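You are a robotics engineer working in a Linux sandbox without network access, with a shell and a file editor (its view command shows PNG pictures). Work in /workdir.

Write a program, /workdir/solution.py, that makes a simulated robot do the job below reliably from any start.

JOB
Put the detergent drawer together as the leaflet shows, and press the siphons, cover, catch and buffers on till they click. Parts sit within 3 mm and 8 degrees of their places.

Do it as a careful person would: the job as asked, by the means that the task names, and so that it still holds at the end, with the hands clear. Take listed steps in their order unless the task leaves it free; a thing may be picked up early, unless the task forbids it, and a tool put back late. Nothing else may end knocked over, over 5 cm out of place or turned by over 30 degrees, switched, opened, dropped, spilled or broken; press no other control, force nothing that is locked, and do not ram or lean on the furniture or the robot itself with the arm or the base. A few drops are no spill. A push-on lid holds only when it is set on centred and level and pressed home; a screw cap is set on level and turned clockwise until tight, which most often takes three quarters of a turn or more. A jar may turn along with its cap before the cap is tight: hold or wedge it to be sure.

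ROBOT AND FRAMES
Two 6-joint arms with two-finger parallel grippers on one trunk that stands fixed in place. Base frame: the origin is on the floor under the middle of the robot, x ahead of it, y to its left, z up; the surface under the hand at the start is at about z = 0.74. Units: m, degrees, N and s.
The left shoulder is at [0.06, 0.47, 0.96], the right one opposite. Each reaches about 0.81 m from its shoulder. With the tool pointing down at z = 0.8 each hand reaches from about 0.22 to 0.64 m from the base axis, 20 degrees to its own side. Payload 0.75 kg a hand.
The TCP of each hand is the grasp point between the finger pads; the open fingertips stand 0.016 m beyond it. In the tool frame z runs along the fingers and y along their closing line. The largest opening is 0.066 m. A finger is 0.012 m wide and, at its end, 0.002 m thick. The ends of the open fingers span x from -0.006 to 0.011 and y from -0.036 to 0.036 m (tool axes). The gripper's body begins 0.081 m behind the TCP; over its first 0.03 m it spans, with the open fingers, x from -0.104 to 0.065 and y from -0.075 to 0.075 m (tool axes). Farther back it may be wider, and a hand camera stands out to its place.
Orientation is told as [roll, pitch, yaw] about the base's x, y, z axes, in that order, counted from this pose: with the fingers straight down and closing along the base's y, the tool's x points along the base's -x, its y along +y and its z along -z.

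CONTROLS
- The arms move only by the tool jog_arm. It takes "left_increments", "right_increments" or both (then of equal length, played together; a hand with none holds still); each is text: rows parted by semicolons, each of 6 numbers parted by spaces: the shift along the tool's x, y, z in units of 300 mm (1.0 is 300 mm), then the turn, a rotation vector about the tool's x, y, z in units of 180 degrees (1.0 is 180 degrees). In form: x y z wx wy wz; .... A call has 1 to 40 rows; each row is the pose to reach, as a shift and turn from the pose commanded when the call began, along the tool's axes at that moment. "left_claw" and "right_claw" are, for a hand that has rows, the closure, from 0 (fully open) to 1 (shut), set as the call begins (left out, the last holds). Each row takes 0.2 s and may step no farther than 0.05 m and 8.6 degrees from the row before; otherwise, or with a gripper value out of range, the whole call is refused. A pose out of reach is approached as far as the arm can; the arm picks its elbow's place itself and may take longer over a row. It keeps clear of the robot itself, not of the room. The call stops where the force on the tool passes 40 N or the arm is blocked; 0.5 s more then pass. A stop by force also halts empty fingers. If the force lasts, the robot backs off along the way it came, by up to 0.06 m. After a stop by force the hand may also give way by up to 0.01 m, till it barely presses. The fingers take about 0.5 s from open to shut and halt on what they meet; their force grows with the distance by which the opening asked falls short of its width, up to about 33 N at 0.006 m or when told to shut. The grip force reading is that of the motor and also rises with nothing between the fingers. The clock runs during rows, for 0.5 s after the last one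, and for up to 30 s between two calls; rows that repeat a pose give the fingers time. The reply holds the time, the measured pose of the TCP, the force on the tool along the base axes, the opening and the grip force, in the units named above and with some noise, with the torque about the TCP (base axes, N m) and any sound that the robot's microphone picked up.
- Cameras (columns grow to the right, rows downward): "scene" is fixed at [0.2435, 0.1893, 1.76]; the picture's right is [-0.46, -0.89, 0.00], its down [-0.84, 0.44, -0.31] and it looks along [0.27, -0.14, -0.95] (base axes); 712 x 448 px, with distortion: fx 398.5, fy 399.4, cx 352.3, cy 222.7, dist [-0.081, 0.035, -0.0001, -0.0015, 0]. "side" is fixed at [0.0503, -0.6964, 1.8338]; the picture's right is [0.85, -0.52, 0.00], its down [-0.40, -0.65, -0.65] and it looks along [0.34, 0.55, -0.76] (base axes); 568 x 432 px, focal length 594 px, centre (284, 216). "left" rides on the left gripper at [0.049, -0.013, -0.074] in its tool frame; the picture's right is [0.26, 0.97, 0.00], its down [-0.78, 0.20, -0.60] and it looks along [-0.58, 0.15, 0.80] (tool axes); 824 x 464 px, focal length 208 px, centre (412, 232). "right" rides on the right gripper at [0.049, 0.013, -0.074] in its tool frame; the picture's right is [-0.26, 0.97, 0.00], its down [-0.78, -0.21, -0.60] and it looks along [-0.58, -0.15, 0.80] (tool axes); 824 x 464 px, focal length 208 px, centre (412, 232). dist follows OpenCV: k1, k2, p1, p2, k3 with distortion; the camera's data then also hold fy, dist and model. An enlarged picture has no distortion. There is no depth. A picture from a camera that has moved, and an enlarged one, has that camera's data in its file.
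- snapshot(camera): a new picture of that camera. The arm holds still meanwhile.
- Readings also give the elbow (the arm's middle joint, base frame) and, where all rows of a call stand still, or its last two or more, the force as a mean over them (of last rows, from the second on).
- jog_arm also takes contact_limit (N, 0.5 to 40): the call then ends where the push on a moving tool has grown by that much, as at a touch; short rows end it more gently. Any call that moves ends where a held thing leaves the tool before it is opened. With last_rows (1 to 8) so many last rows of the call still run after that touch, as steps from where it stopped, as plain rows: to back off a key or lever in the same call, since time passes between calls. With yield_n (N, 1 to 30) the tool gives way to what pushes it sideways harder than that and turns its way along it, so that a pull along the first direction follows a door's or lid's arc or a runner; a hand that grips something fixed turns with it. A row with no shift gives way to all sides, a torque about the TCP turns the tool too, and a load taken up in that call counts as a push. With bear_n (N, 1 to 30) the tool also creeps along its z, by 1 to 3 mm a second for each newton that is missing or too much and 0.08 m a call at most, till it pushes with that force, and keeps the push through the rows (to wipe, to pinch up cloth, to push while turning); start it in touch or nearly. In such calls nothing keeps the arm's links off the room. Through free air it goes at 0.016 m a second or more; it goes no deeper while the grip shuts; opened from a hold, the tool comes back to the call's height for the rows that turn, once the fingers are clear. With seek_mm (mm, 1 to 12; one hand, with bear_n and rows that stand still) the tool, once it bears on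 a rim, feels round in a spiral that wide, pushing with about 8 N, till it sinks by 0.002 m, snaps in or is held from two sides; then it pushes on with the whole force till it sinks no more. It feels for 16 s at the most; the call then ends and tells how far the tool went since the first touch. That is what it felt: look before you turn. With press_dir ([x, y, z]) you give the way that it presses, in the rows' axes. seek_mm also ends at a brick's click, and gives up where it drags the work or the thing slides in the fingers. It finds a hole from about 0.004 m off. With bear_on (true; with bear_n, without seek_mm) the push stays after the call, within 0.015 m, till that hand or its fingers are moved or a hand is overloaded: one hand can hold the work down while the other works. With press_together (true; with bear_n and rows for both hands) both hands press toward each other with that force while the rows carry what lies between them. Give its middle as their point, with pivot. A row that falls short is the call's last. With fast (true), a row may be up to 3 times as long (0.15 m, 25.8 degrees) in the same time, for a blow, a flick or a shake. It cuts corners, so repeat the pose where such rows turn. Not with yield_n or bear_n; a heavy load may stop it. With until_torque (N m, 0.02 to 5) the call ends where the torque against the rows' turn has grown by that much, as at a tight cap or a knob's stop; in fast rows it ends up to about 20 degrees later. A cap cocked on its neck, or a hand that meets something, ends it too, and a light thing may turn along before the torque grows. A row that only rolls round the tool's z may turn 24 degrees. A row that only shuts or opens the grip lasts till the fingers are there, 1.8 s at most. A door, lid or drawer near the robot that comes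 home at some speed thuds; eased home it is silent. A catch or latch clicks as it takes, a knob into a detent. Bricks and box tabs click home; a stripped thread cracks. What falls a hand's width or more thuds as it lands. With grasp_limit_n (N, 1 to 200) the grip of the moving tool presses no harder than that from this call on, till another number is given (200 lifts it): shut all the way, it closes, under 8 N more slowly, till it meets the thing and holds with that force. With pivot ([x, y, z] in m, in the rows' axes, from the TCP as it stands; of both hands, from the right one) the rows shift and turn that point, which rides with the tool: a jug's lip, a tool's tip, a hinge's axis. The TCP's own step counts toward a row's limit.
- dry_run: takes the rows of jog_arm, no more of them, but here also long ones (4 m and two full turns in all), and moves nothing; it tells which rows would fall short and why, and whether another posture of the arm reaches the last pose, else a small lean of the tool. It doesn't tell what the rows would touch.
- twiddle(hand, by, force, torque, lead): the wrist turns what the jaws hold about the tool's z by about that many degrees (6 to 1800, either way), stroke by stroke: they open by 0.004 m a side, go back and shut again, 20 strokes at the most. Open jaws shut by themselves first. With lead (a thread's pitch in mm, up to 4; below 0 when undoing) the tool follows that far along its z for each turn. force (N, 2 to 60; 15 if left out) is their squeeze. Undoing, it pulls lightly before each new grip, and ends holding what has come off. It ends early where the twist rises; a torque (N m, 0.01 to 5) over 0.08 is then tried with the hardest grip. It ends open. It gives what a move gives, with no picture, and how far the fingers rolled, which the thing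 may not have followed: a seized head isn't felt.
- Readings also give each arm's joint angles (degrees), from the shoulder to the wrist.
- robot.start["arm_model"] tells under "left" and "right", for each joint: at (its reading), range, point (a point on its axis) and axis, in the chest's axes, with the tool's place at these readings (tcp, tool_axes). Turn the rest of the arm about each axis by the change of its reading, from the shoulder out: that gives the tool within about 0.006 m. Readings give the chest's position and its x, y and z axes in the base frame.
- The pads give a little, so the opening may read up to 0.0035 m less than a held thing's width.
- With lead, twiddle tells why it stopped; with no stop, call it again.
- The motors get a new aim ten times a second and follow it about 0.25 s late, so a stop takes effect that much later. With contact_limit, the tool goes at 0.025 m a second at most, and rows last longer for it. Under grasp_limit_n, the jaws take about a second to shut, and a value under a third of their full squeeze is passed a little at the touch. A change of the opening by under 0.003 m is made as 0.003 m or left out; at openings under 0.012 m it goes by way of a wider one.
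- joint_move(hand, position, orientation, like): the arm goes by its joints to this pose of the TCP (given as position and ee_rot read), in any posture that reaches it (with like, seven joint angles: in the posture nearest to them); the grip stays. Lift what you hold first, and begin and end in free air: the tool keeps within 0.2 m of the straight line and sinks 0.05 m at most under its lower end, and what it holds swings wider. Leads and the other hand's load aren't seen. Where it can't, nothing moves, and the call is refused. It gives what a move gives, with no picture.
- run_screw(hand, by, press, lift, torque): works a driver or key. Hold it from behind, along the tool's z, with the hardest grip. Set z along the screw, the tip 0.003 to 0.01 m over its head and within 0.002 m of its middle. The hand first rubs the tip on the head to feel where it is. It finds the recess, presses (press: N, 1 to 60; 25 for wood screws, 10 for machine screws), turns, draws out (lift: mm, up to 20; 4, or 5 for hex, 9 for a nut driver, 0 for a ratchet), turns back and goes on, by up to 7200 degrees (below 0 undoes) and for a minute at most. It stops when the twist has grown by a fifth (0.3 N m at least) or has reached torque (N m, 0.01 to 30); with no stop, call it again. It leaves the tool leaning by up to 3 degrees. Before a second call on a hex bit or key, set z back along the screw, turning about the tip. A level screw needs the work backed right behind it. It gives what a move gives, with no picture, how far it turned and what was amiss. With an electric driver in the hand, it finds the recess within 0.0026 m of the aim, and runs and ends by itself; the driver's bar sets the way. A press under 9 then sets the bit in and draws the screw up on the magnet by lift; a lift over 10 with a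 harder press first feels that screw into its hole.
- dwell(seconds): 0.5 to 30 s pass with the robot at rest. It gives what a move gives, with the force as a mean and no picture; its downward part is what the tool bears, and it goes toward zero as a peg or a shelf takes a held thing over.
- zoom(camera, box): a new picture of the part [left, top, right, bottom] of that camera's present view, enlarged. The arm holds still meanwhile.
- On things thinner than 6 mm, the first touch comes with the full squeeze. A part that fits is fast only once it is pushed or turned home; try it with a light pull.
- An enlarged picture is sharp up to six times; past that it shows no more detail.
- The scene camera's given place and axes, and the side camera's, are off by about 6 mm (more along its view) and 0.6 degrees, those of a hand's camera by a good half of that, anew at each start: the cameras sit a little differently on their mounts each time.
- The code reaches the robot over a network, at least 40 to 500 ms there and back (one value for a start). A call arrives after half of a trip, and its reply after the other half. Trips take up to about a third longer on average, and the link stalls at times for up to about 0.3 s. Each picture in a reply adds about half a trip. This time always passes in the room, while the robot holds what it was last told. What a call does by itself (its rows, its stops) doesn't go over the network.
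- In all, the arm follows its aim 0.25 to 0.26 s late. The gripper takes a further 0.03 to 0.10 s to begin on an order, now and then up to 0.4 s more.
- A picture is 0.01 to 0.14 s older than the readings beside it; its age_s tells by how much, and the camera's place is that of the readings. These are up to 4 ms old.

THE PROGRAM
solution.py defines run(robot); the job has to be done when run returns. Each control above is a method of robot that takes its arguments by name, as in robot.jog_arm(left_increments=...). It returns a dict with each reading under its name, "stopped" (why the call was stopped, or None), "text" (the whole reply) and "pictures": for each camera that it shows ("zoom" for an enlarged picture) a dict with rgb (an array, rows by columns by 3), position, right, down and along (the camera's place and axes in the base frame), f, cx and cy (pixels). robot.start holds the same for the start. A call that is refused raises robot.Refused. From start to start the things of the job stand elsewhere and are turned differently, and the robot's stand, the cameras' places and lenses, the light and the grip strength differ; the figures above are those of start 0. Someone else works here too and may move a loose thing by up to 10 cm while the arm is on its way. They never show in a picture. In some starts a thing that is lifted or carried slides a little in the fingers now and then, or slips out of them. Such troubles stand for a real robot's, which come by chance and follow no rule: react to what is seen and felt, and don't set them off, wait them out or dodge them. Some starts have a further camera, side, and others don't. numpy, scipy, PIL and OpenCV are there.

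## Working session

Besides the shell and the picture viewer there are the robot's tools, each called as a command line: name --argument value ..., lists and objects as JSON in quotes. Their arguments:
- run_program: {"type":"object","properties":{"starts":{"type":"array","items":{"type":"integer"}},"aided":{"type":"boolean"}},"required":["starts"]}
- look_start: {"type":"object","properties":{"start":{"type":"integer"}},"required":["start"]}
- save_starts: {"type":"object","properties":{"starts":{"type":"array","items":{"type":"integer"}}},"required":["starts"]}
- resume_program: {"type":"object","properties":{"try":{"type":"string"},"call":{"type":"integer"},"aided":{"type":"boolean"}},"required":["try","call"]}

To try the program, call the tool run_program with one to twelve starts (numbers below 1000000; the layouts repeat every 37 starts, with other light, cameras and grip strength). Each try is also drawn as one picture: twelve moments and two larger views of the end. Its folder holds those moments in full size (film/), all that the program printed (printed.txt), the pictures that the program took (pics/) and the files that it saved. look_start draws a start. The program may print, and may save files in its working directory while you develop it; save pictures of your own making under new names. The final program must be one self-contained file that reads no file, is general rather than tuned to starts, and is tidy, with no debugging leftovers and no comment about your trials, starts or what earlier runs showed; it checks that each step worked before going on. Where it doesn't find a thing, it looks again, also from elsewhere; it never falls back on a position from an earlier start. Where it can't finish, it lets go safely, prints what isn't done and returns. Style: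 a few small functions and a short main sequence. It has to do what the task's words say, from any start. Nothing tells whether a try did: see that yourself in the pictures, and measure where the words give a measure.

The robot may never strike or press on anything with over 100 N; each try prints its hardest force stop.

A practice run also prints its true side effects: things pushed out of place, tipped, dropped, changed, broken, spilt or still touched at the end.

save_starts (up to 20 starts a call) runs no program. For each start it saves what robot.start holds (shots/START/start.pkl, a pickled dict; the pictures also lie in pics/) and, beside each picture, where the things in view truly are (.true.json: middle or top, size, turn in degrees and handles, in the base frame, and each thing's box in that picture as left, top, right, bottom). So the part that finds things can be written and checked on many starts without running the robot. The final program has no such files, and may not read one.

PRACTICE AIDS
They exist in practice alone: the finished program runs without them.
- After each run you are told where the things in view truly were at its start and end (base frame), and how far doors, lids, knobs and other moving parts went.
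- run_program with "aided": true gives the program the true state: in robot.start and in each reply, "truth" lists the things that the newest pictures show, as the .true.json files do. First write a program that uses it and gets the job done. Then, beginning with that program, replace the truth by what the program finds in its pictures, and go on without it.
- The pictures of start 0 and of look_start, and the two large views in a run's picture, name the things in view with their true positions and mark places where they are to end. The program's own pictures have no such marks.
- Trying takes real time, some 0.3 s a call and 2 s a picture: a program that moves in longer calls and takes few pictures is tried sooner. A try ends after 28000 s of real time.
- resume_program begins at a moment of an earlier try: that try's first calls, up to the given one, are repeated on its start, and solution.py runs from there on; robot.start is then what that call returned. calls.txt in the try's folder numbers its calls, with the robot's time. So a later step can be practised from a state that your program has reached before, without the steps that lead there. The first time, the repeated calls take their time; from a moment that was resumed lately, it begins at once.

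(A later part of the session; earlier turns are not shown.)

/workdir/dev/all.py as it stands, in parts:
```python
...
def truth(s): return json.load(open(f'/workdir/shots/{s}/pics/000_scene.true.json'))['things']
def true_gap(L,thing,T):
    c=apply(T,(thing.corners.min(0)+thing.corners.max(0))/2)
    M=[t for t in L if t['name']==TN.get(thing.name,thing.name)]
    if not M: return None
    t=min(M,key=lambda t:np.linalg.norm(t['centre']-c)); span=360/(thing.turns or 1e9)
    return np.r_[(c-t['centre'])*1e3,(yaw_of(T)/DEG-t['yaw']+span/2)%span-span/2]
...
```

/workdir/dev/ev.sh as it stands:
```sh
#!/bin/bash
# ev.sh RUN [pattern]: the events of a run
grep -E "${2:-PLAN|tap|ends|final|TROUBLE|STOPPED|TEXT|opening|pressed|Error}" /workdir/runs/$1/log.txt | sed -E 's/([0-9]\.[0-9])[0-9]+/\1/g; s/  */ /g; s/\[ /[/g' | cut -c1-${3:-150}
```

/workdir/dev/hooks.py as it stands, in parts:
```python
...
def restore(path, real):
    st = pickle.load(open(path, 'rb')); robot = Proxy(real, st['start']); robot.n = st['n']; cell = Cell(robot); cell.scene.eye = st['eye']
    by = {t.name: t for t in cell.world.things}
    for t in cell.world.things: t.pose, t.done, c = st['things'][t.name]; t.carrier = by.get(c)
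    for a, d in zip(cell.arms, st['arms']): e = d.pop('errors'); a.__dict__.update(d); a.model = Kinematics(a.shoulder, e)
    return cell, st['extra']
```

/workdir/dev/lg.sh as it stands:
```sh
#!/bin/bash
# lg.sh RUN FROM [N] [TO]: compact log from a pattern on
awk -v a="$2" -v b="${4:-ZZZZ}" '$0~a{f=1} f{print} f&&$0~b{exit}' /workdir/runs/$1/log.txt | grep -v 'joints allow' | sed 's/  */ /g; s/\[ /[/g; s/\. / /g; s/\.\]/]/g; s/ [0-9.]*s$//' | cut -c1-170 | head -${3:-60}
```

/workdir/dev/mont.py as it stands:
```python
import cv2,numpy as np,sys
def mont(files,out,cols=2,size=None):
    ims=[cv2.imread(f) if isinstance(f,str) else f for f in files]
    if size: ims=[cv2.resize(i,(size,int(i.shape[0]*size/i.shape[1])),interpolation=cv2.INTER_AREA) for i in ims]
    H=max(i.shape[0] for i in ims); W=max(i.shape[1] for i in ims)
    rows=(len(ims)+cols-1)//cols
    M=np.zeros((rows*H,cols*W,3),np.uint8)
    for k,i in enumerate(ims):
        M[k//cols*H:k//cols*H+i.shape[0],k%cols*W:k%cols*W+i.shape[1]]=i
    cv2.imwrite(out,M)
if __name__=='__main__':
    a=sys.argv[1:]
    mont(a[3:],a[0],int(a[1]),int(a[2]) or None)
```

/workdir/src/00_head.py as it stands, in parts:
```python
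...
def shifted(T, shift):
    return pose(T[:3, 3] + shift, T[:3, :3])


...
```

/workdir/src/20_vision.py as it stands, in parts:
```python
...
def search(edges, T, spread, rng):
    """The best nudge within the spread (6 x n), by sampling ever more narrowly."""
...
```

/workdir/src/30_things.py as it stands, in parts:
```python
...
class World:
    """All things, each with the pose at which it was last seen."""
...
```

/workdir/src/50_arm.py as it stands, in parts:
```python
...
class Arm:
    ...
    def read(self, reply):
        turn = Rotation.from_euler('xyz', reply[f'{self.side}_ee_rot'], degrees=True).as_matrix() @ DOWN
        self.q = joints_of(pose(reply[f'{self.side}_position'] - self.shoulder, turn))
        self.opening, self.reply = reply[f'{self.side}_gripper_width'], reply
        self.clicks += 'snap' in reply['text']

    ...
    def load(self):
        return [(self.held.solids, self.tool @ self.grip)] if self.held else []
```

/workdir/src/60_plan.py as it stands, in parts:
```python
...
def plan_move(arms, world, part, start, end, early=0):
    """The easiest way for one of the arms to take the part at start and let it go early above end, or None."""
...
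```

View /tmp/a.png

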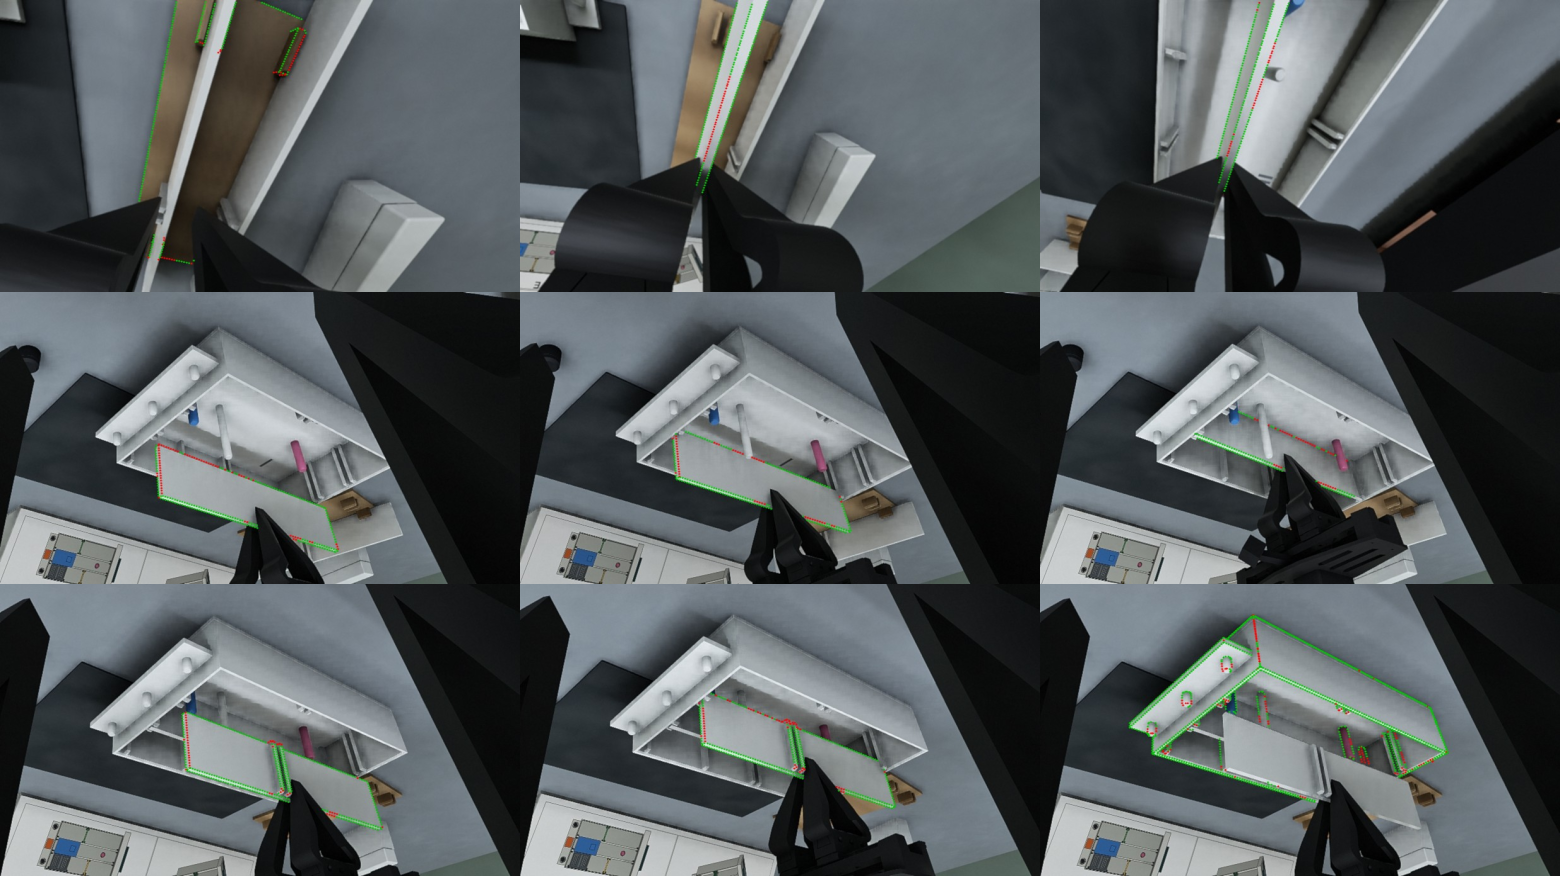

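run_program --starts '[5,6,7,8,9,10]'

```text
start 5: the program ran to its end; ended at 758 s after 520 calls; force stops 0; side effects: none; picture: runs/030_start5/film.png
truly, at the start (base frame, m): long divider middle [0.578, 0.282, 0.768], turned -6.0 degrees; long divider middle [0.573, 0.234, 0.768], turned -6.0 degrees; liquid gate middle [0.648, -0.202, 0.776], turned -92.0 degrees; prewash baffle middle [0.695, -0.203, 0.776], turned -92.0 degrees; powder sieve middle [0.64, -0.307, 0.771], turned -98.0 degrees; drawer front middle [0.593, 0.406, 0.77], turned -73.0 degrees; blue siphon middle [0.595, -0.211, 0.76], turned -70.0 degrees; pink siphon middle [0.598, -0.173, 0.76], turned -87.0 degrees; softener cover middle [0.545, -0.325, 0.749], turned -103.0 degrees; rubber buffer middle [0.546, -0.18, 0.748], turned -125.0 degrees; rubber buffer middle [0.465, -0.266, 0.748], turned -62.0 degrees; release catch middle [0.356, -0.167, 0.749], turned -105.0 degrees; detergent drawer middle [0.55, 0.018, 0.773], turned -90.0 degrees; divider holder middle [0.575, 0.261, 0.748], turned -96.0 degrees
truly, at the end (base frame, m): long divider middle [0.521, 0.016, 0.77], turned -91.0 degrees; long divider middle [0.566, 0.015, 0.77], turned 89.0 degrees; liquid gate middle [0.498, -0.003, 0.778], turned -1.0 degrees; prewash baffle middle [0.589, 0.034, 0.778], turned -1.0 degrees; powder sieve middle [0.587, -0.058, 0.778], turned -91.0 degrees; drawer front middle [0.547, 0.148, 0.778], turned -91.0 degrees; blue siphon middle [0.542, -0.069, 0.768], turned -55.0 degrees; pink siphon middle [0.545, 0.077, 0.768], turned -90.0 degrees; softener cover middle [0.542, -0.051, 0.802], turned -92.0 degrees; rubber buffer middle [0.491, -0.111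, 0.787], turned -82.0 degrees; rubber buffer middle [0.591, -0.114, 0.787], turned -23.0 degrees; release catch middle [0.541, -0.112, 0.788], turned -92.0 degrees
Trouble: the yellow baffle does not go down.
real 1094 done 12

start 6: the program ran to its end; ended at 848 s after 557 calls; force stops 0; side effects: none; picture: runs/030_start6/film.png
truly, at the start (base frame, m): long divider middle [0.53, 0.194, 0.768], turned 14.0 degrees; long divider middle [0.542, 0.147, 0.768], turned 14.0 degrees; liquid gate middle [0.676, -0.31, 0.776], turned -97.0 degrees; prewash baffle middle [0.724, -0.317, 0.776], turned -97.0 degrees; powder sieve middle [0.717, -0.405, 0.771], turned -85.0 degrees; drawer front middle [0.608, 0.311, 0.77], turned -103.0 degrees; blue siphon middle [0.424, -0.265, 0.76], turned -71.0 degrees; pink siphon middle [0.561, -0.368, 0.76], turned -89.0 degrees; softener cover middle [0.629, -0.414, 0.749], turned -73.0 degrees; rubber buffer middle [0.574, -0.312, 0.748], turned -60.0 degrees; rubber buffer middle [0.508, -0.323, 0.748], turned -76.0 degrees; release catch middle [0.458, -0.396, 0.749], turned -76.0 degrees; divider holder middle [0.536, 0.173, 0.748], turned -76.0 degrees; detergent drawer middle [0.55, -0.082, 0.773], turned -90.0 degrees; gate holder middle [0.7, -0.314, 0.748], turned -97.0 degrees
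truly, at the end (base frame, m): long divider middle [0.513, -0.089, 0.77], turned -91.0 degrees; long divider middle [0.558, -0.091, 0.77], turned 89.0 degrees; liquid gate middle [0.491, -0.109, 0.778], turned -2.0 degrees; prewash baffle middle [0.581, -0.071, 0.778], turned -1.0 degrees; powder sieve middle [0.579, -0.163, 0.778], turned -91.0 degrees; drawer front middle [0.539, 0.043, 0.778], turned -91.0 degrees; blue siphon middle [0.534, -0.174, 0.768], turned -60.0 degrees; pink siphon middle [0.537, -0.028, 0.768], turned -83.0 degrees; softener cover middle [0.534, -0.156, 0.802], turned -91.0 degrees; rubber buffer middle [0.583, -0.219, 0.787], turned -8.0 degrees; rubber buffer middle [0.483, -0.216, 0.787], turned -30.0 degrees; release catch middle [0.533, -0.218, 0.788], turned 88.0 degrees
Trouble: the drawer cannot be reached.
real 1209 done 12

start 7: the program ran to its end; ended at 981 s after 550 calls; force stops 0; side effects: none; picture: runs/030_start7/film.png
truly, at the start (base frame, m): long divider middle [0.47, 0.194, 0.768], turned -3.0 degrees; long divider middle [0.467, 0.146, 0.768], turned -3.0 degrees; liquid gate middle [0.62, -0.292, 0.776], turned -81.0 degrees; prewash baffle middle [0.667, -0.284, 0.776], turned -81.0 degrees; powder sieve middle [0.628, -0.381, 0.771], turned -100.0 degrees; drawer front middle [0.577, 0.302, 0.77], turned -85.0 degrees; blue siphon middle [0.692, -0.186, 0.76], turned -61.0 degrees; pink siphon middle [0.522, -0.346, 0.76], turned -91.0 degrees; softener cover middle [0.543, -0.412, 0.749], turned -103.0 degrees; rubber buffer middle [0.484, -0.277, 0.748], turned -82.0 degrees; rubber buffer middle [0.416, -0.286, 0.748], turned -54.0 degrees; release catch middle [0.372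, -0.257, 0.749], turned -80.0 degrees; detergent drawer middle [0.55, -0.082, 0.773], turned -90.0 degrees; gate holder middle [0.644, -0.288, 0.748], turned -81.0 degrees; divider holder middle [0.468, 0.172, 0.748], turned -93.0 degrees
truly, at the end (base frame, m): long divider middle [0.523, -0.078, 0.77], turned -90.0 degrees; long divider middle [0.568, -0.078, 0.77], turned 90.0 degrees; liquid gate middle [0.502, -0.098, 0.778], turned 0.0 degrees; prewash baffle middle [0.591, -0.058, 0.778], turned 1.0 degrees; powder sieve middle [0.59, -0.151, 0.778], turned -90.0 degrees; drawer front middle [0.546, 0.055, 0.778], turned -90.0 degrees; blue siphon middle [0.546, -0.162, 0.768], turned -106.0 degrees; pink siphon middle [0.546, -0.016, 0.768], turned -43.0 degrees; softener cover middle [0.547, -0.144, 0.802], turned -89.0 degrees; rubber buffer middle [0.597, -0.205, 0.787], turned -28.0 degrees; rubber buffer middle [0.497, -0.206, 0.787], turned -2.0 degrees; release catch middle [0.547, -0.206, 0.788], turned -89.0 degrees
Trouble: the far divider is not in the fingers as it should be.
Trouble: the near divider does not go down.
real 1346 done 12

start 8: the program ran to its end; ended at 778 s after 454 calls; force stops 0; side effects: none; picture: runs/030_start8/film.png
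truly, at the start (base frame, m): long divider middle [0.574, 0.302, 0.768], turned 2.0 degrees; long divider middle [0.576, 0.254, 0.768], turned 2.0 degrees; liquid gate middle [0.621, -0.22, 0.776], turned -90.0 degrees; prewash baffle middle [0.669, -0.22, 0.776], turned -90.0 degrees; powder sieve middle [0.627, -0.329, 0.771], turned -102.0 degrees; drawer front middle [0.638, 0.41, 0.77], turned -115.0 degrees; blue siphon middle [0.531, -0.172, 0.76], turned -93.0 degrees; pink siphon middle [0.544, -0.261, 0.76], turned -65.0 degrees; softener cover middle [0.545, -0.342, 0.749], turned -90.0 degrees; rubber buffer middle [0.377, -0.166, 0.748], turned -75.0 degrees; rubber buffer middle [0.417, -0.223, 0.748], turned -92.0 degrees; release catch middle [0.393, -0.304, 0.749], turned -70.0 degrees; detergent drawer middle [0.55, 0.018, 0.773], turned -90.0 degrees
truly, at the end (base frame, m): long divider middle [0.384, 0.019, 0.768], turned -88.0 degrees; long divider middle [0.429, 0.02, 0.769], turned 92.0 degrees; liquid gate middle [0.364, -0.002, 0.776], turned 3.0 degrees; prewash baffle middle [0.451, 0.041, 0.778], turned 3.0 degrees; powder sieve middle [0.454, -0.052, 0.778], turned -87.0 degrees; drawer front middle [0.638, 0.41, 0.77], turned -115.0 degrees; blue siphon middle [0.411, -0.064, 0.767], turned -93.0 degrees; pink siphon middle [0.405, 0.082, 0.767], turned -65.0 degrees; softener cover middle [0.409, -0.046, 0.801], turned -87.0 degrees; rubber buffer middle [0.462, -0.106, 0.787], turned -36.0 degrees; rubber buffer middle [0.362, -0.11, 0.785], turned -44.0 degrees; release catch middle [0.412, -0.108, 0.787], turned -87.0 degrees
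Trouble: the drawer cannot be reached.
Trouble: the drawer cannot be reached.
Trouble: the drawer cannot be reached.
Trouble: the drawer cannot be reached.
Trouble: the drawer cannot be reached.
FAILED Trouble('the drawer cannot be reached')
real 1045 done 11

start 9: the program ran to its end; ended at 684 s after 455 calls; force stops 0; side effects: none; picture: runs/030_start9/film.png
truly, at the start (base frame, m): long divider middle [0.549, 0.289, 0.768], turned -3.0 degrees; long divider middle [0.547, 0.241, 0.768], turned -3.0 degrees; liquid gate middle [0.646, -0.214, 0.776], turned -88.0 degrees; prewash baffle middle [0.694, -0.212, 0.776], turned -88.0 degrees; powder sieve middle [0.754, -0.299, 0.771], turned -76.0 degrees; drawer front middle [0.503, 0.413, 0.77], turned -54.0 degrees; blue siphon middle [0.532, -0.175, 0.76], turned -103.0 degrees; pink siphon middle [0.436, -0.172, 0.76], turned -117.0 degrees; softener cover middle [0.655, -0.332, 0.749], turned -69.0 degrees; rubber buffer middle [0.566, -0.228, 0.748], turned -76.0 degrees; rubber buffer middle [0.398, -0.163, 0.748], turned -101.0 degrees; release catch middle [0.464, -0.331, 0.749], turned -53.0 degrees; detergent drawer middle [0.55, 0.018, 0.773], turned -90.0 degrees; divider holder middle [0.548, 0.268, 0.748], turned -93.0 degrees; gate holder middle [0.67, -0.213, 0.748], turned -88.0 degrees
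truly, at the end (base frame, m): long divider middle [0.389, 0.019, 0.768], turned -89.0 degrees; long divider middle [0.434, 0.02, 0.769], turned 91.0 degrees; liquid gate middle [0.367, -0.001, 0.776], turned 0.0 degrees; prewash baffle middle [0.456, 0.04, 0.778], turned 1.0 degrees; powder sieve middle [0.457, -0.052, 0.778], turned -89.0 degrees; drawer front middle [0.503, 0.413, 0.77], turned -54.0 degrees; blue siphon middle [0.413, -0.064, 0.767], turned -108.0 degrees; pink siphon middle [0.411, 0.082, 0.767], turned -151.0 degrees; softener cover middle [0.411, -0.046, 0.801], turned -90.0 degrees; rubber buffer middle [0.363, -0.109, 0.785], turned -28.0 degrees; rubber buffer middle [0.463, -0.107, 0.787], turned -62.0 degrees; release catch middle [0.413, -0.108, 0.787], turned 95.0 degrees
Trouble: the drawer cannot be reached.
Trouble: the drawer cannot be reached.
Trouble: the drawer cannot be reached.
Trouble: the drawer cannot be reached.
Trouble: the drawer cannot be reached.
FAILED Trouble('the drawer cannot be reached')
real 954 done 11

start 10: the program ran to its end; ended at 853 s after 541 calls; force stops 0; side effects: none; picture: runs/030_start10/film.png
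truly, at the start (base frame, m): long divider middle [0.552, 0.18, 0.768], turned -1.0 degrees; long divider middle [0.551, 0.132, 0.768], turned -1.0 degrees; liquid gate middle [0.677, -0.305, 0.776], turned -107.0 degrees; prewash baffle middle [0.723, -0.319, 0.776], turned -107.0 degrees; powder sieve middle [0.695, -0.413, 0.771], turned -104.0 degrees; drawer front middle [0.637, 0.258, 0.77], turned -106.0 degrees; blue siphon middle [0.596, -0.308, 0.76], turned -113.0 degrees; pink siphon middle [0.556, -0.305, 0.76], turned -102.0 degrees; softener cover middle [0.621, -0.434, 0.749], turned -82.0 degrees; rubber buffer middle [0.393, -0.213, 0.748], turned -86.0 degrees; rubber buffer middle [0.414, -0.289, 0.748], turned -65.0 degrees; release catch middle [0.38, -0.346, 0.749], turned -114.0 degrees; divider holder middle [0.552, 0.158, 0.748], turned -91.0 degrees; detergent drawer middle [0.55, -0.082, 0.773], turned -90.0 degrees
truly, at the end (base frame, m): long divider middle [0.52, -0.077, 0.77], turned -89.0 degrees; long divider middle [0.565, -0.078, 0.77], turned 91.0 degrees; liquid gate middle [0.498, -0.098, 0.778], turned 2.0 degrees; prewash baffle middle [0.588, -0.057, 0.778], turned 2.0 degrees; powder sieve middle [0.589, -0.149, 0.778], turned -89.0 degrees; drawer front middle [0.541, 0.055, 0.778], turned -89.0 degrees; blue siphon middle [0.544, -0.162, 0.768], turned -96.0 degrees; pink siphon middle [0.542, -0.016, 0.768], turned -54.0 degrees; softener cover middle [0.544, -0.144, 0.802], turned -89.0 degrees; rubber buffer middle [0.595, -0.205, 0.787], turned -52.0 degrees; rubber buffer middle [0.495, -0.206, 0.787], turned -13.0 degrees; release catch middle [0.545, -0.206, 0.788], turned -90.0 degrees
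real 1218 done 12
```

```bash
cd /workdir && sort -k2 -n /tmp/mon.txt | tail -2; for s in 5 6 7 8 9 10; do echo "== $s"; dev/ev.sh 030_start$s "PLAN|tap|final|TROUBLE|STOPPED|TEXT|pressed|Error|push" 110 | awk '/PLAN/{printf "\n%s %s %s %s c%s l%s:", $1,$3,$4,$5,$7,$9; next} /tap/{sub(/.*\[/,"["); printf " tap[%s %s %s]",substr($1,2),$2,$3; next} /final/{printf " F(%s %s)",$(NF-1),$NF; next} /push/{if($4==1)printf " snap@%s",$3; next} /heard: snap/{next} /pressed/{next} {printf " <<%s>>",$0}'; echo; done
```

```text
11:16:43 1111 0.50 13
11:17:28 1113 0.56 13
== 5

153 far divider left c1.8 l0: tap[-0.1 0.3 -5.3] F(0.2 0.4)
236 near divider left c0.1 l0: tap[-0.7 0.7 -7.1] F(-0.2 0.6)
333 green gate right c3.8 l-20: tap[-0.5 -1.0 -7.1] F(-1.5 -1.0)
398 yellow baffle right c5.6 l-36: tap[-1.8 -2.2 -2.0] tap[0.0 0. -6.9] << 453 TROUBLE the yellow baffle does not go down [' File "solution.py", line 1311, in lower']>> tap[-0.6 -0.2 -5.6] F(-1.8 -1.7)
531 pink siphon right c4.3 l-32: tap[0.5 -0.8 -7.1] F(12.0 12.2) snap@6
615 blue siphon right c0.5 l-4: tap[-0.0 0.1 -7.3] F(11.5 11.5) snap@18
684 cover right cost clean l[-18.: tap[0.1 2.0 0.7] tap[-0.3 0.4 -4.2] tap[0.3 -0.1 -7.0] snap@14 F(-0.5 0.9)
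750 sieve right cost clean l[0.: tap[-0.4 -0.6 -7.0] F(0.2 0.7)
791 far buffer right c0.3 l0: tap[-0.4 -0.7 -4.9] snap@14 F(-2.0 -1.1)
840 near buffer right c0.2 l0: tap[0.7 -0.3 -6.2] snap@14 F(-0.9 0.1)
894 catch right cost clean l[2.5: tap[0.3 -0.1 -6.1] snap@18 F(-1.3 0.2)
1001 front left cost clean l[0.: tap[-0.4 0.1 -7.6] F(-0.5 -0.3)
== 6

149 far divider left c2.8 l-8: tap[-0.3 0.7 -6.4] F(0.4 0.6)
265 far divider right c1.9 l0: tap[-0.4 0.0 -7.5] F(0.5 1.1)
370 near divider left c2.8 l-8: tap[0.3 1.1 -2.7] tap[-0.6 -0.0 -8.7] F(-1.5 -0.9)
483 green gate right c3.3 l-16: tap[0.1 -0.5 -6.7] F(-1.2 -0.8)
559 yellow baffle right c5.2 l-32: tap[0.3 -0.3 -7.2] F(-1.7 -1.4)
616 pink siphon right c0.2 l0: tap[-0.0 -0.5 -6.8] F(10.7 10.9) snap@14
682 blue siphon right c0.1 l0: tap[-0.1 -0.5 -6.7] F(13.2 13.8) snap@10
739 cover right cost clean l[-18.: tap[-0.8 -0.2 -3.7] snap@10 F(-0.1 0.8)
782 sieve right cost clean l[-0.: tap[0.2 0.0 -7.2] F(0.3 1.2)
821 far buffer right c0.3 l0: tap[-0.0 -0.7 -5.2] snap@14 F(-3.3 -2.6)
882 near buffer right c0.3 l0: tap[-0.6 0.7 -6.5] snap@18 F(-1.3 -0.5)
935 catch right cost clean l[-2.5: tap[-0.4 0.1 -8.2] snap@18 F(-0.5 -0.3) <<1005 TROUBLE the drawer cannot be reached [' File "solution.py", line 1247, in slide_drawer']>>
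1061 front left cost clean l[-0.:
1105 front left cost clean l[0.: tap[-0.3 -0.6 -10.1] F(0.2 0.9)
== 7

167 far divider left c10.4 l-32: << 189 TROUBLE the far divider is not in the fingers as it should be [' File "solution.py", line 1147, in look_a>> tap[0.7 -0.1 -8.3] F(-1.5 2.3)
298 near divider left c2.2 l-8: tap[-1.8 -0.5 -8.8] F(2.4 5.2) << 405 TROUBLE the near divider does not go down [' File "solution.py", line 1361, in install']>> tap[-2.6 0.6 -8.3] F(1.0 2.4)
539 green gate right c1.1 l-4: tap[-0.2 -0.8 -6.0] F(-0.5 -0.0)
619 yellow baffle right c2.6 l-16: tap[-0.0 -0.3 -7.3] F(-1.2 -0.7)
682 pink siphon right c0.1 l0: tap[0.7 -0.0 -7.8] F(11.2 11.2) snap@14
754 blue siphon right c5.7 l-32: tap[-0.6 -0.4 -8.5] F(10.7 10.9) snap@14
821 cover right cost clean l[-18.: tap[0.0 -0.6 -8.9] snap@10 F(-1.2 0.7)
874 sieve right cost clean l[0.: tap[-1.1 1.1 -9.7] F(0.1 1.2)
923 far buffer right c0.3 l0: tap[-0.0 -0.4 -4.5] snap@18 F(-1.7 -0.9)
995 near buffer right c0.2 l0: tap[-0.2 -0.4 -6.8] snap@10 F(-1.3 -0.5)
1060 catch right cost clean l[2.5: tap[0.9 -0.9 -3.8] snap@14 F(-0.8 -0.2)
1174 front left cost clean l[-0.:
1230 front left cost clean l[0.: tap[0.5 -0.5 -8.1] F(1.2 2.8)
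== 8

168 far divider left c1.9 l0: tap[0.3 0.5 -8.] F(0.0 0.4)
269 near divider left c0.2 l0: tap[-1.2 0.4 -8.4] F(1.1 1.2)
381 green gate right c2.0 l-8: tap[0.1 -0.3 -6.3] F(-2.2 -1.9)
451 yellow baffle right c3.7 l-24: tap[1.1 0.4 -7.5] F(-2.7 -2.0)
533 pink siphon right c3.8 l-20: tap[-0.7 0.8 -9.6] F(12.1 12.2) snap@6
629 blue siphon right c0.1 l0: tap[0.8 1.1 -5.7] F(13.1 13.8) snap@10
697 cover right cost clean l[-18.: tap[0.3 -0.7 -7.8] snap@14 F(-0.4 1.1)
754 sieve right cost clean l[0.: tap[-0.3 0.9 -8.3] F(0.1 0.9)
800 far buffer right c0.2 l0: tap[0.4 -0.7 -5.5] snap@6 F(-1.4 -0.8)
853 near buffer right c0.1 l0: tap[-1.1 -0.6 -3.0] tap[0.0 0.0 -6.9] snap@10 F(-0.8 -0.4)
918 catch right cost clean l[2.5: tap[-0.2 0.5 -7.3] snap@18 F(-0.4 -0.1) << 985 TROUBLE the drawer cannot be reached [' File "solution.py", line 1247, in slide_drawer']>> <<1011 TROUBLE the drawer cannot be reached [' File "solution.py", line 1247, in slide_drawer']>> <<1022 TROUBLE the drawer cannot be reached [' File "solution.py", line 1247, in slide_drawer']>> <<1033 TROUBLE the drawer cannot be reached [' File "solution.py", line 1247, in slide_drawer']>> <<1045 TROUBLE the drawer cannot be reached [' File "solution.py", line 1247, in slide_drawer']>>
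== 9

156 far divider left c1.8 l0: tap[0.4 0.7 -7.8] F(-0.4 -0.3)
247 near divider left c0.2 l0: tap[-0.7 0.6 -6.9] F(0.1 1.0)
348 green gate right c3.0 l-16: tap[0.1 -0.3 -6.6] F(-3.1 -1.8)
413 yellow baffle right c4.9 l-32: tap[1.3 0.1 -7.5] F(-1.4 -1.3)
480 pink siphon right c3.7 l-24: tap[-0.3 0.3 -6.4] F(11.3 11.6) snap@14
576 blue siphon right c0.1 l0: tap[0.2 0.2 -6.8] F(12.5 13.2) snap@14
648 cover right cost clean l[-18.: tap[0.7 -0.5 -7.2] snap@14 F(-0.5 0.7)
701 sieve right cost clean l[-0.: tap[0.5 -0.3 -6.5] F(-0.2 0.3)
747 far buffer right c0.2 l0: tap[0.3 0.6 -6.2] snap@18 F(-1.3 -0.5)
795 near buffer right c0.2 l0: tap[-0.0 -0.5 -6.1] snap@18 F(-0.5 -0.2)
846 catch right cost clean l[-2.5: tap[-0.8 0.1 -6.6] snap@18 F(-1.7 0.2) << 901 TROUBLE the drawer cannot be reached [' File "solution.py", line 1247, in slide_drawer']>> << 917 TROUBLE the drawer cannot be reached [' File "solution.py", line 1247, in slide_drawer']>> << 929 TROUBLE the drawer cannot be reached [' File "solution.py", line 1247, in slide_drawer']>> << 942 TROUBLE the drawer cannot be reached [' File "solution.py", line 1247, in slide_drawer']>> << 954 TROUBLE the drawer cannot be reached [' File "solution.py", line 1247, in slide_drawer']>>
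== 10

206 far divider left c2.2 l-8: tap[-1.9 -0.3 -9.2] F(2.5 3.7)
328 far divider right c1.9 l0: tap[0.7 0.1 -8.5] F(-0.3 -0.3)
438 near divider left c2.2 l-8: tap[-1.1 0.2 -4.7] F(1.9 4.2)
557 green gate right c3.5 l-20: tap[0.2 -1.1 -6.3] F(-2.0 -1.9)
625 yellow baffle right c5.8 l-32: tap[-0.7 -0.4 -5.8] F(-1.9 -1.9)
688 pink siphon right c0.2 l0: tap[0.0 2.3 -3.6] F(12.9 13.9) snap@10
754 blue siphon right c0.1 l0: tap[-0.1 -0.0 -7.0] F(13.0 13.5) snap@14
805 cover right cost clean l[-18.: tap[-0.5 0.1 -6.7] snap@10 F(-0.3 1.0)
849 sieve right cost clean l[0.: tap[0.0 -0.2 -6.4] F(0.1 1.1)
891 far buffer right c0.3 l0: tap[-0.4 -1.2 -4.1] snap@14 F(-1.5 -0.9)
952 near buffer right c0.3 l0: tap[-0.7 -1.5 -3.5] snap@14 F(-0.5 -0.0)
1014 catch right cost clean l[2.5: tap[0.4 0.4 -6.5] snap@14 F(-0.2 -0.1)
1104 front left cost clean l[-0.: tap[-0.7 -1.3 -8.0] F(-0.8 1.8)
```

```bash
cd /workdir && cat > dev/sv.py <<'E'
# survey vs truth at start, from cp_cal
exec(open('/workdir/dev/all.py').read())
import os
for run in sys.argv[1:]:
    s=int(run.split('start')[1]); L=truth(s); st=pickle.load(open(f'/workdir/runs/{run}/cp_cal.pkl','rb')); w=World(); out=[]
    G={t.name:true_gap(L,t,st['things'][t.name][0]) for t in w.things[1:] if st['things'][t.name][0] is not None}
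    d=G['drawer']
    for k,g in G.items():
        if g is not None and (np.linalg.norm((g-d)[:2])>3 or abs(g[3])>3): out.append((k,(g-d).round(1)))
    print(run,'drawer',d.round(1),out)
E
python3 dev/sv.py 030_start{5,6,7,8,9,10} 029_start{1,3}
for s in 5 6 7 8 9 10; do echo "== $s"; grep -E "fit.*look_at" runs/030_start$s/log.txt | python3 -c "
import sys,re,numpy as np
L=[l for l in sys.stdin]
for l in L:
    m=re.findall(r'\[([^\]]*)\]',l); a=np.array(m[0].split(),float); b=np.array(m[1].split(),float); s=float(re.search(r' s(\d\.\d+)',l).group(1))
    if np.linalg.norm(a)>4 or np.linalg.norm(b)>4.5 or s<0.33: print(re.sub(r'\s+',' ',l)[:110])
"; done
```

```text
030_start5 drawer [-2.7 -5.9  0.   0.1] [('divider holder', array([ 0.3, -0.9, -1.3, 89.9]))]
030_start6 drawer [-8.1 -5.9  0.  -0.5] [('divider holder', array([ 1.6, -0.7, -0.8, 90.2])), ('cover', array([-3.2, -0.2, -0.3, -0.3]))]
030_start7 drawer [ 2.5  3.9  0.  -0. ] [('divider holder', array([  0.2,  -0.8,   0.3, -90. ]))]
030_start8 drawer [12.8 -1.1  0.  -0.2] []
030_start9 drawer [-1.2  8.8  0.   0.3] [('divider holder', array([ -0.9,  -0.6,  -1.3, -90. ]))]
030_start10 drawer [ 1.  -2.6  0.  -0.2] [('divider holder', array([ 0.7, -0.4, -1.1, 90.2]))]
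029_start1 drawer [ 3.4 16.2  0.   0.3] [('divider holder', array([ -1.1,  -2.2,   0.9, -89.5]))]
029_start3 drawer [-3.8  0.4  0.  -0.1] [('divider holder', array([  1. ,  -0.8,  -1.1, -89.6]))]
== 5
 415 fit 154 look_at_grip yellow baffle s0.57 n131 [ 0.6 -0.1 -5.1] [-0.2 -0.6 -0.1] 0.1s 
 415 fit 155 look_at_grip yellow baffle s0.58 n133 [ 0.6 -0.1 -5.1] [-0.2 -0.5 -0.1] 0.1s 
 708 fit 231 look_at_grip cover s0.56 n163 [ 0.4 0.2 -2. ] [ 1.1 -5.9 0.3] 0.2s 
 727 fit 241 look_at_grip cover s0.61 n173 [-0.2 0.2 -2.5] [1.4 9.5 0.4] 0.1s 
 762 fit 248 look_at_grip sieve s0.72 n213 [-0.3 -0.1 -6.1] [-0.4 -0.1 -0. ] 0.1s 
 763 fit 249 look_at_grip sieve s0.72 n213 [-0.3 -0.1 -6.1] [-0.4 -0.1 -0. ] 0.1s 
 936 fit 309 look_at_grip catch s0.52 n138 [ 0.2 -0.4 0.4] [-4.5 -1. -0.2] 0.1s 
== 6
 255 fit 95 look_at_grip far divider s0.64 n128 [ 0.2 -4.2 0.1] [ 0.1 -0.3 0.2] 0.2s 
1000 fit 329 look_at_grip catch s0.54 n117 [0. 1.9 0.7] [ 4.8 -0.3 0.3] 0.1s 
== 7
 189 fit 58 look_at_grip far divider s0.16 n36 [-0.9 -0. 1.1] [-0.6 1. 0. ] 0.1s 
 189 fit 59 look_at_grip far divider s0.19 n44 [ 2.1 1.8 15.1] [1.5 1.5 0.1] 0.2s 
 343 fit 106 look_at_grip near divider s0.60 n176 [ 1. 3. -3.5] [ 2.6 -0.4 0.3] 0.2s 
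 343 fit 107 look_at_grip near divider s0.60 n176 [ 1. 3. -3.5] [ 2.6 -0.5 0.3] 0.2s 
 382 fit 125 look_at_grip near divider s0.56 n122 [-0.3 -3.9 1.4] [-0.3 -0.4 -0.4] 0.2s 
 390 fit 129 look_at_grip near divider s0.58 n124 [-0.6 -7.2 1.5] [0. 0.3 0. ] 0.1s 
 397 fit 133 look_at_grip near divider s0.55 n111 [-0.3 -8. 1. ] [-0.2 0.2 0.1] 0.1s 
 405 fit 137 look_at_grip near divider s0.56 n111 [-0.2 -4.4 0.2] [-0.4 0.3 0.1] 0.1s 
 515 fit 171 look_at_grip near divider s0.59 n118 [-0.6 -3.4 2.2] [-0.4 -0.1 -0.1] 0.2s 
 526 fit 175 look_at_grip near divider s0.59 n117 [-0.2 -4.1 0.8] [-0.2 0.3 0.3] 0.2s 
 571 fit 178 look_at_grip green gate s0.30 n46 [ 0.1 -0.2 1.7] [-0.1 -2.8 -0.1] 0.1s 
 571 fit 179 look_at_grip green gate s0.64 n106 [ 1.2 -0.2 -1.3] [ 1. -7.3 -0. ] 0.1s 
 586 fit 182 look_at_grip green gate s0.49 n132 [ 0.1 0.3 -5.2] [0.5 0.1 0. ] 0.1s 
 586 fit 183 look_at_grip green gate s0.49 n132 [ 0.1 0.3 -5.2] [0.5 0.1 0. ] 0.2s 
 612 fit 191 look_at_grip green gate s0.32 n76 [ 0.6 -0.1 0.6] [ 0.1 -0.8 -0.2] 0.2s 
 650 fit 198 look_at_grip yellow baffle s0.64 n167 [ 0. 0.3 -4.8] [0.3 0.1 1.3] 0.1s 
 650 fit 199 look_at_grip yellow baffle s0.65 n169 [ 0. 0.3 -4.8] [0.3 0.1 1.3] 0.1s 
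 898 fit 267 look_at_grip sieve s0.58 n221 [-3.6 0.1 -3.6] [0. 4.4 0.2] 0.2s 
1213 fit 333 look_at_grip front s0.51 n122 [ 0.5 -0.5 4.7] [ 1.6 -1.1 -0.4] 0.1s 
== 8
 728 fit 215 look_at_grip cover s0.71 n191 [-0.2 0.2 -5.5] [ 0.4 -0.3 0.1] 0.1s 
 775 fit 227 look_at_grip sieve s0.54 n206 [-5.2 -0.1 -0.6] [-0.2 6.4 -0.1] 0.2s 
== 9
 861 fit 270 look_at_grip catch s0.58 n136 [-0.7 -0.2 -1.1] [ 3.1 3.3 -0.3] 0.1s 
 861 fit 271 look_at_grip catch s0.58 n136 [-0.7 -0.2 -1.2] [ 3.1 3.3 -0.2] 0.1s 
== 10
 293 fit 85 look_at_grip far divider s0.56 n124 [-0.7 -4.6 2. ] [-0.3 -0.1 -0.2] 0.2s 
 299 fit 89 look_at_grip far divider s0.55 n118 [-0.2 -4.9 0.9] [ 0. -0.2 -0. ] 0.1s 
 320 fit 101 look_at_grip far divider s0.59 n116 [ 0.2 -3.9 1. ] [-0.5 -0.1 0.4] 0.2s 
 343 fit 102 look_at drawer s0.70 n209 [-3. 3. -0.9] [-0.2 0.1 -0.4] 0.2s 
 521 fit 169 look_at_grip near divider s0.59 n129 [-0.7 -3.9 1.8] [-0.5 0. -0.2] 0.2s 
 530 fit 173 look_at_grip near divider s0.56 n115 [-0.6 -5.2 0.7] [0.3 0.3 0.1] 0.4s 
 540 fit 177 look_at_grip near divider s0.58 n117 [-0.5 -4.8 1.5] [-0.6 -0.1 -0.1] 0.2s 
1138 fit 342 look_at_grip front s0.60 n219 [-4.5 0.3 -1.3] [-0.5 1.3 0.7] 0.2s 
1138 fit 343 look_at_grip front s0.60 n219 [-4.6 0.3 -1.4] [-0.5 1.3 0.7] 0.2s 
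1196 fit 373 look_at_grip front s0.71 n226 [-0.1 -3. 4.4] [-0.5 1.2 1.7] 0.2s 
```

```bash
cd /workdir && dev/lg.sh 030_start7 "PLAN near div" 75 | grep -E "look_at_grip|tap|ends|lowered|final|move l" | cut -c1-140 | tail -32; python3 dev/mont.py /tmp/a.png 3 520 runs/030_start7/f058_0.jpg runs/030_start7/f106_1.jpg runs/030_start7/f124_1.jpg runs/030_start7/f129_1.jpg runs/030_start7/f133_1.jpg runs/030_start7/f133_0.jpg
```

```text
 343 fit 107 look_at_grip near divider s0.60 n176 [1 3 -3.5] [2.6 -0.5 0.3]
 348 move l 2 q [-55 55 43 -7 73 36] err [-0.7 2.4 -3.3] dq [0.04 -0.13 0.84 0.1 -0.25 0.33] F [15.8, -23.2, -2.9]
 353 fit 112 look_at_grip near divider s0.60 n156 [0.2 0.9 -0 ] [0.1 -0.1 0.1]
 353 fit 113 look_at_grip near divider s0.60 n156 [0.2 0.9 -0 ] [0.1 -0.2 0.1]
 357 move l 1 q [-55 55 43 -7 73 36] err [-0.7 1.3 0.4] dq [0 -0.49 0.88 0.03 -0.36 -0.24] 
 360 move l 2 q [-55 56 44 -7 71 36] err [-0.3 1.6 -1.7] dq [0.04 0.03 0.23 0.07 0.12 0.11] F [-9.7, 14.5, 1.7]
 360 tap near divider [-1.85 -0.53 -8.89 -0.14 0.34 -0.1 ]
 365 fit 116 look_at_grip near divider s0.60 n150 [0.4 -1.2 0.2] [-0.3 -0.5 0 ]
 365 fit 117 look_at_grip near divider s0.59 n149 [0.4 -1.3 0.2] [-0.3 -0.5 -0 ]
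 365 ends -8.764603852563106 -8.613734900774737
 370 move l 2 q [-55 57 44 -7 70 37] err [-0.5 0.5 -0.4] dq [-0.07 -0.02 0.08 0.19 0.09 0.12] F [-8.3, 11.1, 3.0]
 374 fit 120 look_at_grip near divider s0.57 n135 [-0.2 -1.4 0.3] [-0 0.3 0 ]
 375 fit 121 look_at_grip near divider s0.57 n135 [-0.2 -1.5 0.3] [-0.1 0.2 -0 ]
 375 lowered 25.965719471233513 25.364994050692683 26.09470085366335
 378 move l 2 q [-55 58 45 -7 69 37] err [-0.9 1.4 -0.9] dq [-0.04 -0.2 0.55 0.14 -0.1 0.08] F [4.0, -4.1, 4.1]
 382 fit 124 look_at_grip near divider s0.51 n112 [-0.9 -0.9 1.5] [-0.5 0.1 -0.6]
 382 fit 125 look_at_grip near divider s0.56 n122 [-0.3 -3.9 1.4] [-0.3 -0.4 -0.4]
 382 lowered 16.64381298082234 16.550145813053533 17.611933523385773
 386 move l 2 q [-55 58 46 -6 68 36] err [-0.6 1.1 -2.8] dq [-0.05 0.25 0 0.22 0.13 0.42] F [-9.4, 13.9, 2.4]
 389 fit 128 look_at_grip near divider s0.55 n112 [-0.6 0.4 1.6] [-0.2 0.4 -0.1]
 390 fit 129 look_at_grip near divider s0.58 n124 [-0.6 -7.2 1.5] [0 0.3 0 ]
 390 lowered 7.32190649041117 5.500518886475227 6.21315609565506
 394 move l 2 q [-55 59 47 -6 66 36] err [0.6 -0.1 4.8] dq [0.04 -0.59 0.25 0.01 0.07 0.53] F [8.3, -10.1, 12.1]
 397 fit 132 look_at_grip near divider s0.51 n105 [-0.4 -0.3 0.9] [-0.4 0.4 -0 ]
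 397 fit 133 look_at_grip near divider s0.55 n111 [-0.3 -8 1 ] [-0.2 0.2 0.1]
 397 lowered -2.0 2.6109045276561873 5.113461499335593
 405 fit 136 look_at_grip near divider s0.51 n106 [-0.1 -0.2 0.2] [-0.4 0.3 0.1]
 405 fit 137 look_at_grip near divider s0.56 n111 [-0.2 -4.4 0.2] [-0.4 0.3 0.1]
 405 final near divider 2.4740841983279562 5.268647820689653
 413 move l 9 q [-55 53 43 -5 75 36] err [-1.4 0.6 0.2] dq [-0.15 -0.47 0.86 0.22 -0.38 -0.24] F [2.7, -3.2, -6.9]
 422 move l 21 q [-6 -0 126 -2 54 -6] err [-0.6 1 -1.5] dq [0.16 0.13 0.19 0.05 -0.2 0.13] 
 439 move l 22 q [-55 54 41 -6 78 36] err [-1.8 -0.9 -0.1] dq [-0.19 0.04 -0.08 0.02 0.13 -0.32] 
```

View /tmp/a.png

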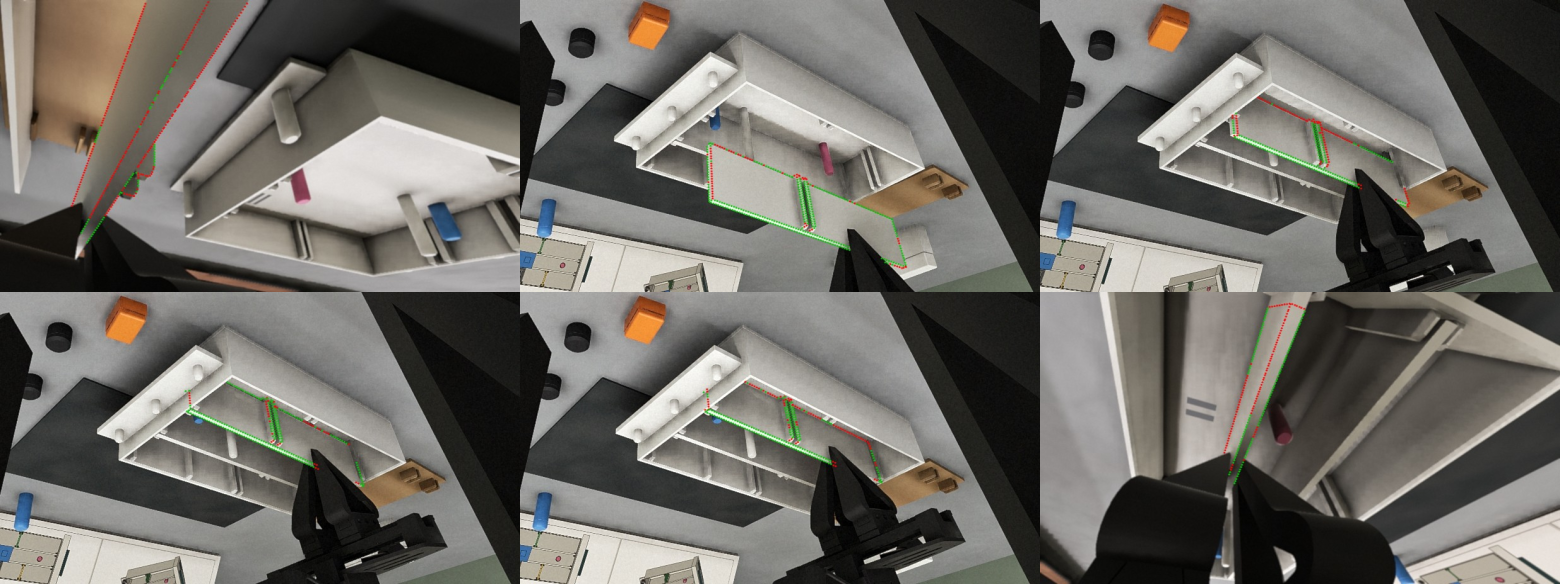

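```bash
cd /workdir && dev/lg.sh 030_start5 "PLAN yellow" 70 "TROUBLE" | grep -E "look_at_grip|tap|ends|lowered|final|F \[" | cut -c1-140; cat > dev/chk.py <<'E'
exec(open('/workdir/dev/all.py').read())
import os; os.chdir('/tmp'); exec(open('/workdir/dev/hooks.py').read())
class R: Refused=Exception
for run in ('030_start8','030_start9','030_start6','030_start5'):
    cell,ex=restore(f'/workdir/runs/{run}/cp_catch.pkl',R()); w=cell.world; d=w.drawer; home=ex['home']
    for x in (-85,-65,-45,-25,-5,45,65,85):
        d.grips=[(x,-68.7,44,90,2.6)]
        p=[plan_move([a],w,d,d.pose,shifted(home,-k*X)) for a in cell.arms for k in (0,0.02)]
        print(run,x,[q and '%.1f/%.0f'%(q.cost,np.degrees(np.arcsin(q.grasp[2,0]))) for q in p])
E
python3 dev/chk.py
```

```text
 411 move r 5 q [28 61 42 -25 47 42] err [0.3 0.9 -0.3] dq [0 0.14 -0.23 0.25 -0.06 -0.07] F [5.3, 3.2, -7.3]
 415 fit 154 look_at_grip yellow baffle s0.57 n131 [0.6 -0.1 -5.1] [-0.2 -0.6 -0.1]
 415 fit 155 look_at_grip yellow baffle s0.58 n133 [0.6 -0.1 -5.1] [-0.2 -0.5 -0.1]
 425 fit 158 look_at_grip yellow baffle s0.60 n152 [0.2 -0.3 0.2] [0 -0.2 -0.3]
 425 fit 159 look_at_grip yellow baffle s0.60 n152 [0.2 -0.2 0.2] [-0 -0.3 -0.4]
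 427 move r 2 q [46 52 50 28 56 -58] err [0.3 0.3 0.4] dq [0.07 -0.11 0.13 -0.22 -0.29 -0.01] F [-13.6, -13.5, 2.1]
 430 fit 162 look_at_grip yellow baffle s0.56 n152 [0.1 0.1 0 ] [0.1 -0.1 0.1]
 430 fit 163 look_at_grip yellow baffle s0.56 n152 [0.1 0.1 0 ] [0.1 -0.1 0 ]
 434 move r 2 q [46 53 52 29 54 -60] err [1.2 1.8 4.9] dq [0.07 -0.28 -0.24 -0.06 -0.23 0.37] F [2.5, 1.7, 7.6]
 434 tap yellow baffle [-1.85 -2.27 -2.08 -0.43 0.37 -0.34]
 437 move r 2 q [46 52 50 28 56 -58] err [0.5 0.1 -0.7] dq [0.07 0.12 -0.19 -0.43 -0.03 0.26] F [0.6, 1.6, -6.2]
 439 fit 166 look_at_grip yellow baffle s0.58 n160 [0 -1 0] [-1 -0 -0.2]
 439 fit 167 look_at_grip yellow baffle s0.58 n161 [0 -1 0] [-1 -0 -0.2]
 447 move r 2 q [46 52 53 31 53 -61] err [-0 0.1 0.1] dq [0 0.12 -0.28 -0.1 0.28 -0 ] F [1.3, 0.9, 3.5]
 447 tap yellow baffle [0.05 0 -6.95 0.09 -0.01 0.17]
 448 fit 168 look_at_grip yellow baffle s0.55 n142 [-0 0.9 -0 ] [0.9 0.1 -0.2]
 448 fit 169 look_at_grip yellow baffle s0.55 n143 [-0 0.9 -0 ] [0.9 0.1 -0.3]
 448 ends -7.007834464738655 -6.890569329542851
 453 move r 7 q [46 56 52 31 50 -63] err [3.8 1.4 17.8] dq [-0.33 -1.59 0.22 0.86 0 -0.1 ] F [-14.5, -17.9, 14.7]
 453 lowered -2.0 15.576140739796248 16.054265189116393
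030_start8 -85 ['0.3/0', '0.3/0', None, None]
030_start8 -65 ['0.2/0', '0.2/0', None, None]
030_start8 -45 ['0.6/-4', '0.2/0', None, None]
030_start8 -25 [None, None, None, None]
030_start8 -5 [None, None, None, '3.4/-16']
030_start8 45 [None, None, None, None]
030_start8 65 [None, None, None, None]
030_start8 85 [None, None, None, None]
030_start9 -85 ['0.4/0', '0.4/0', None, None]
030_start9 -65 ['0.3/0', '0.3/0', None, None]
030_start9 -45 ['0.8/-4', '0.3/0', None, None]
030_start9 -25 [None, None, None, None]
030_start9 -5 [None, None, None, '3.6/-16']
030_start9 45 [None, None, None, None]
030_start9 65 [None, None, None, None]
030_start9 85 [None, None, None, None]
030_start6 -85 ['2.4/-16', '1.6/-12', '3.3/-20', '2.1/-16']
030_start6 -65 ['3.4/-24', '2.4/-16', '2.2/-16', '1.6/-12']
030_start6 -45 ['4.2/-28', '3.3/-24', '1.7/-12', '0.9/-4']
030_start6 -25 [None, None, None, None]
030_start6 -5 [None, None, None, None]
030_start6 45 [None, None, None, None]
030_start6 65 [None, None, None, None]
030_start6 85 [None, None, None, None]
030_start5 -85 ['0.3/0', '0.3/0', None, None]
030_start5 -65 ['0.3/0', '0.2/0', None, None]
030_start5 -45 ['1.8/-12', '1.8/-12', None, None]
030_start5 -25 [None, None, None, None]
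030_start5 -5 ['2.3/-16', '1.4/-8', None, None]
030_start5 45 [None, None, None, None]
030_start5 65 [None, None, None, None]
030_start5 85 [None, None, None, None]
```

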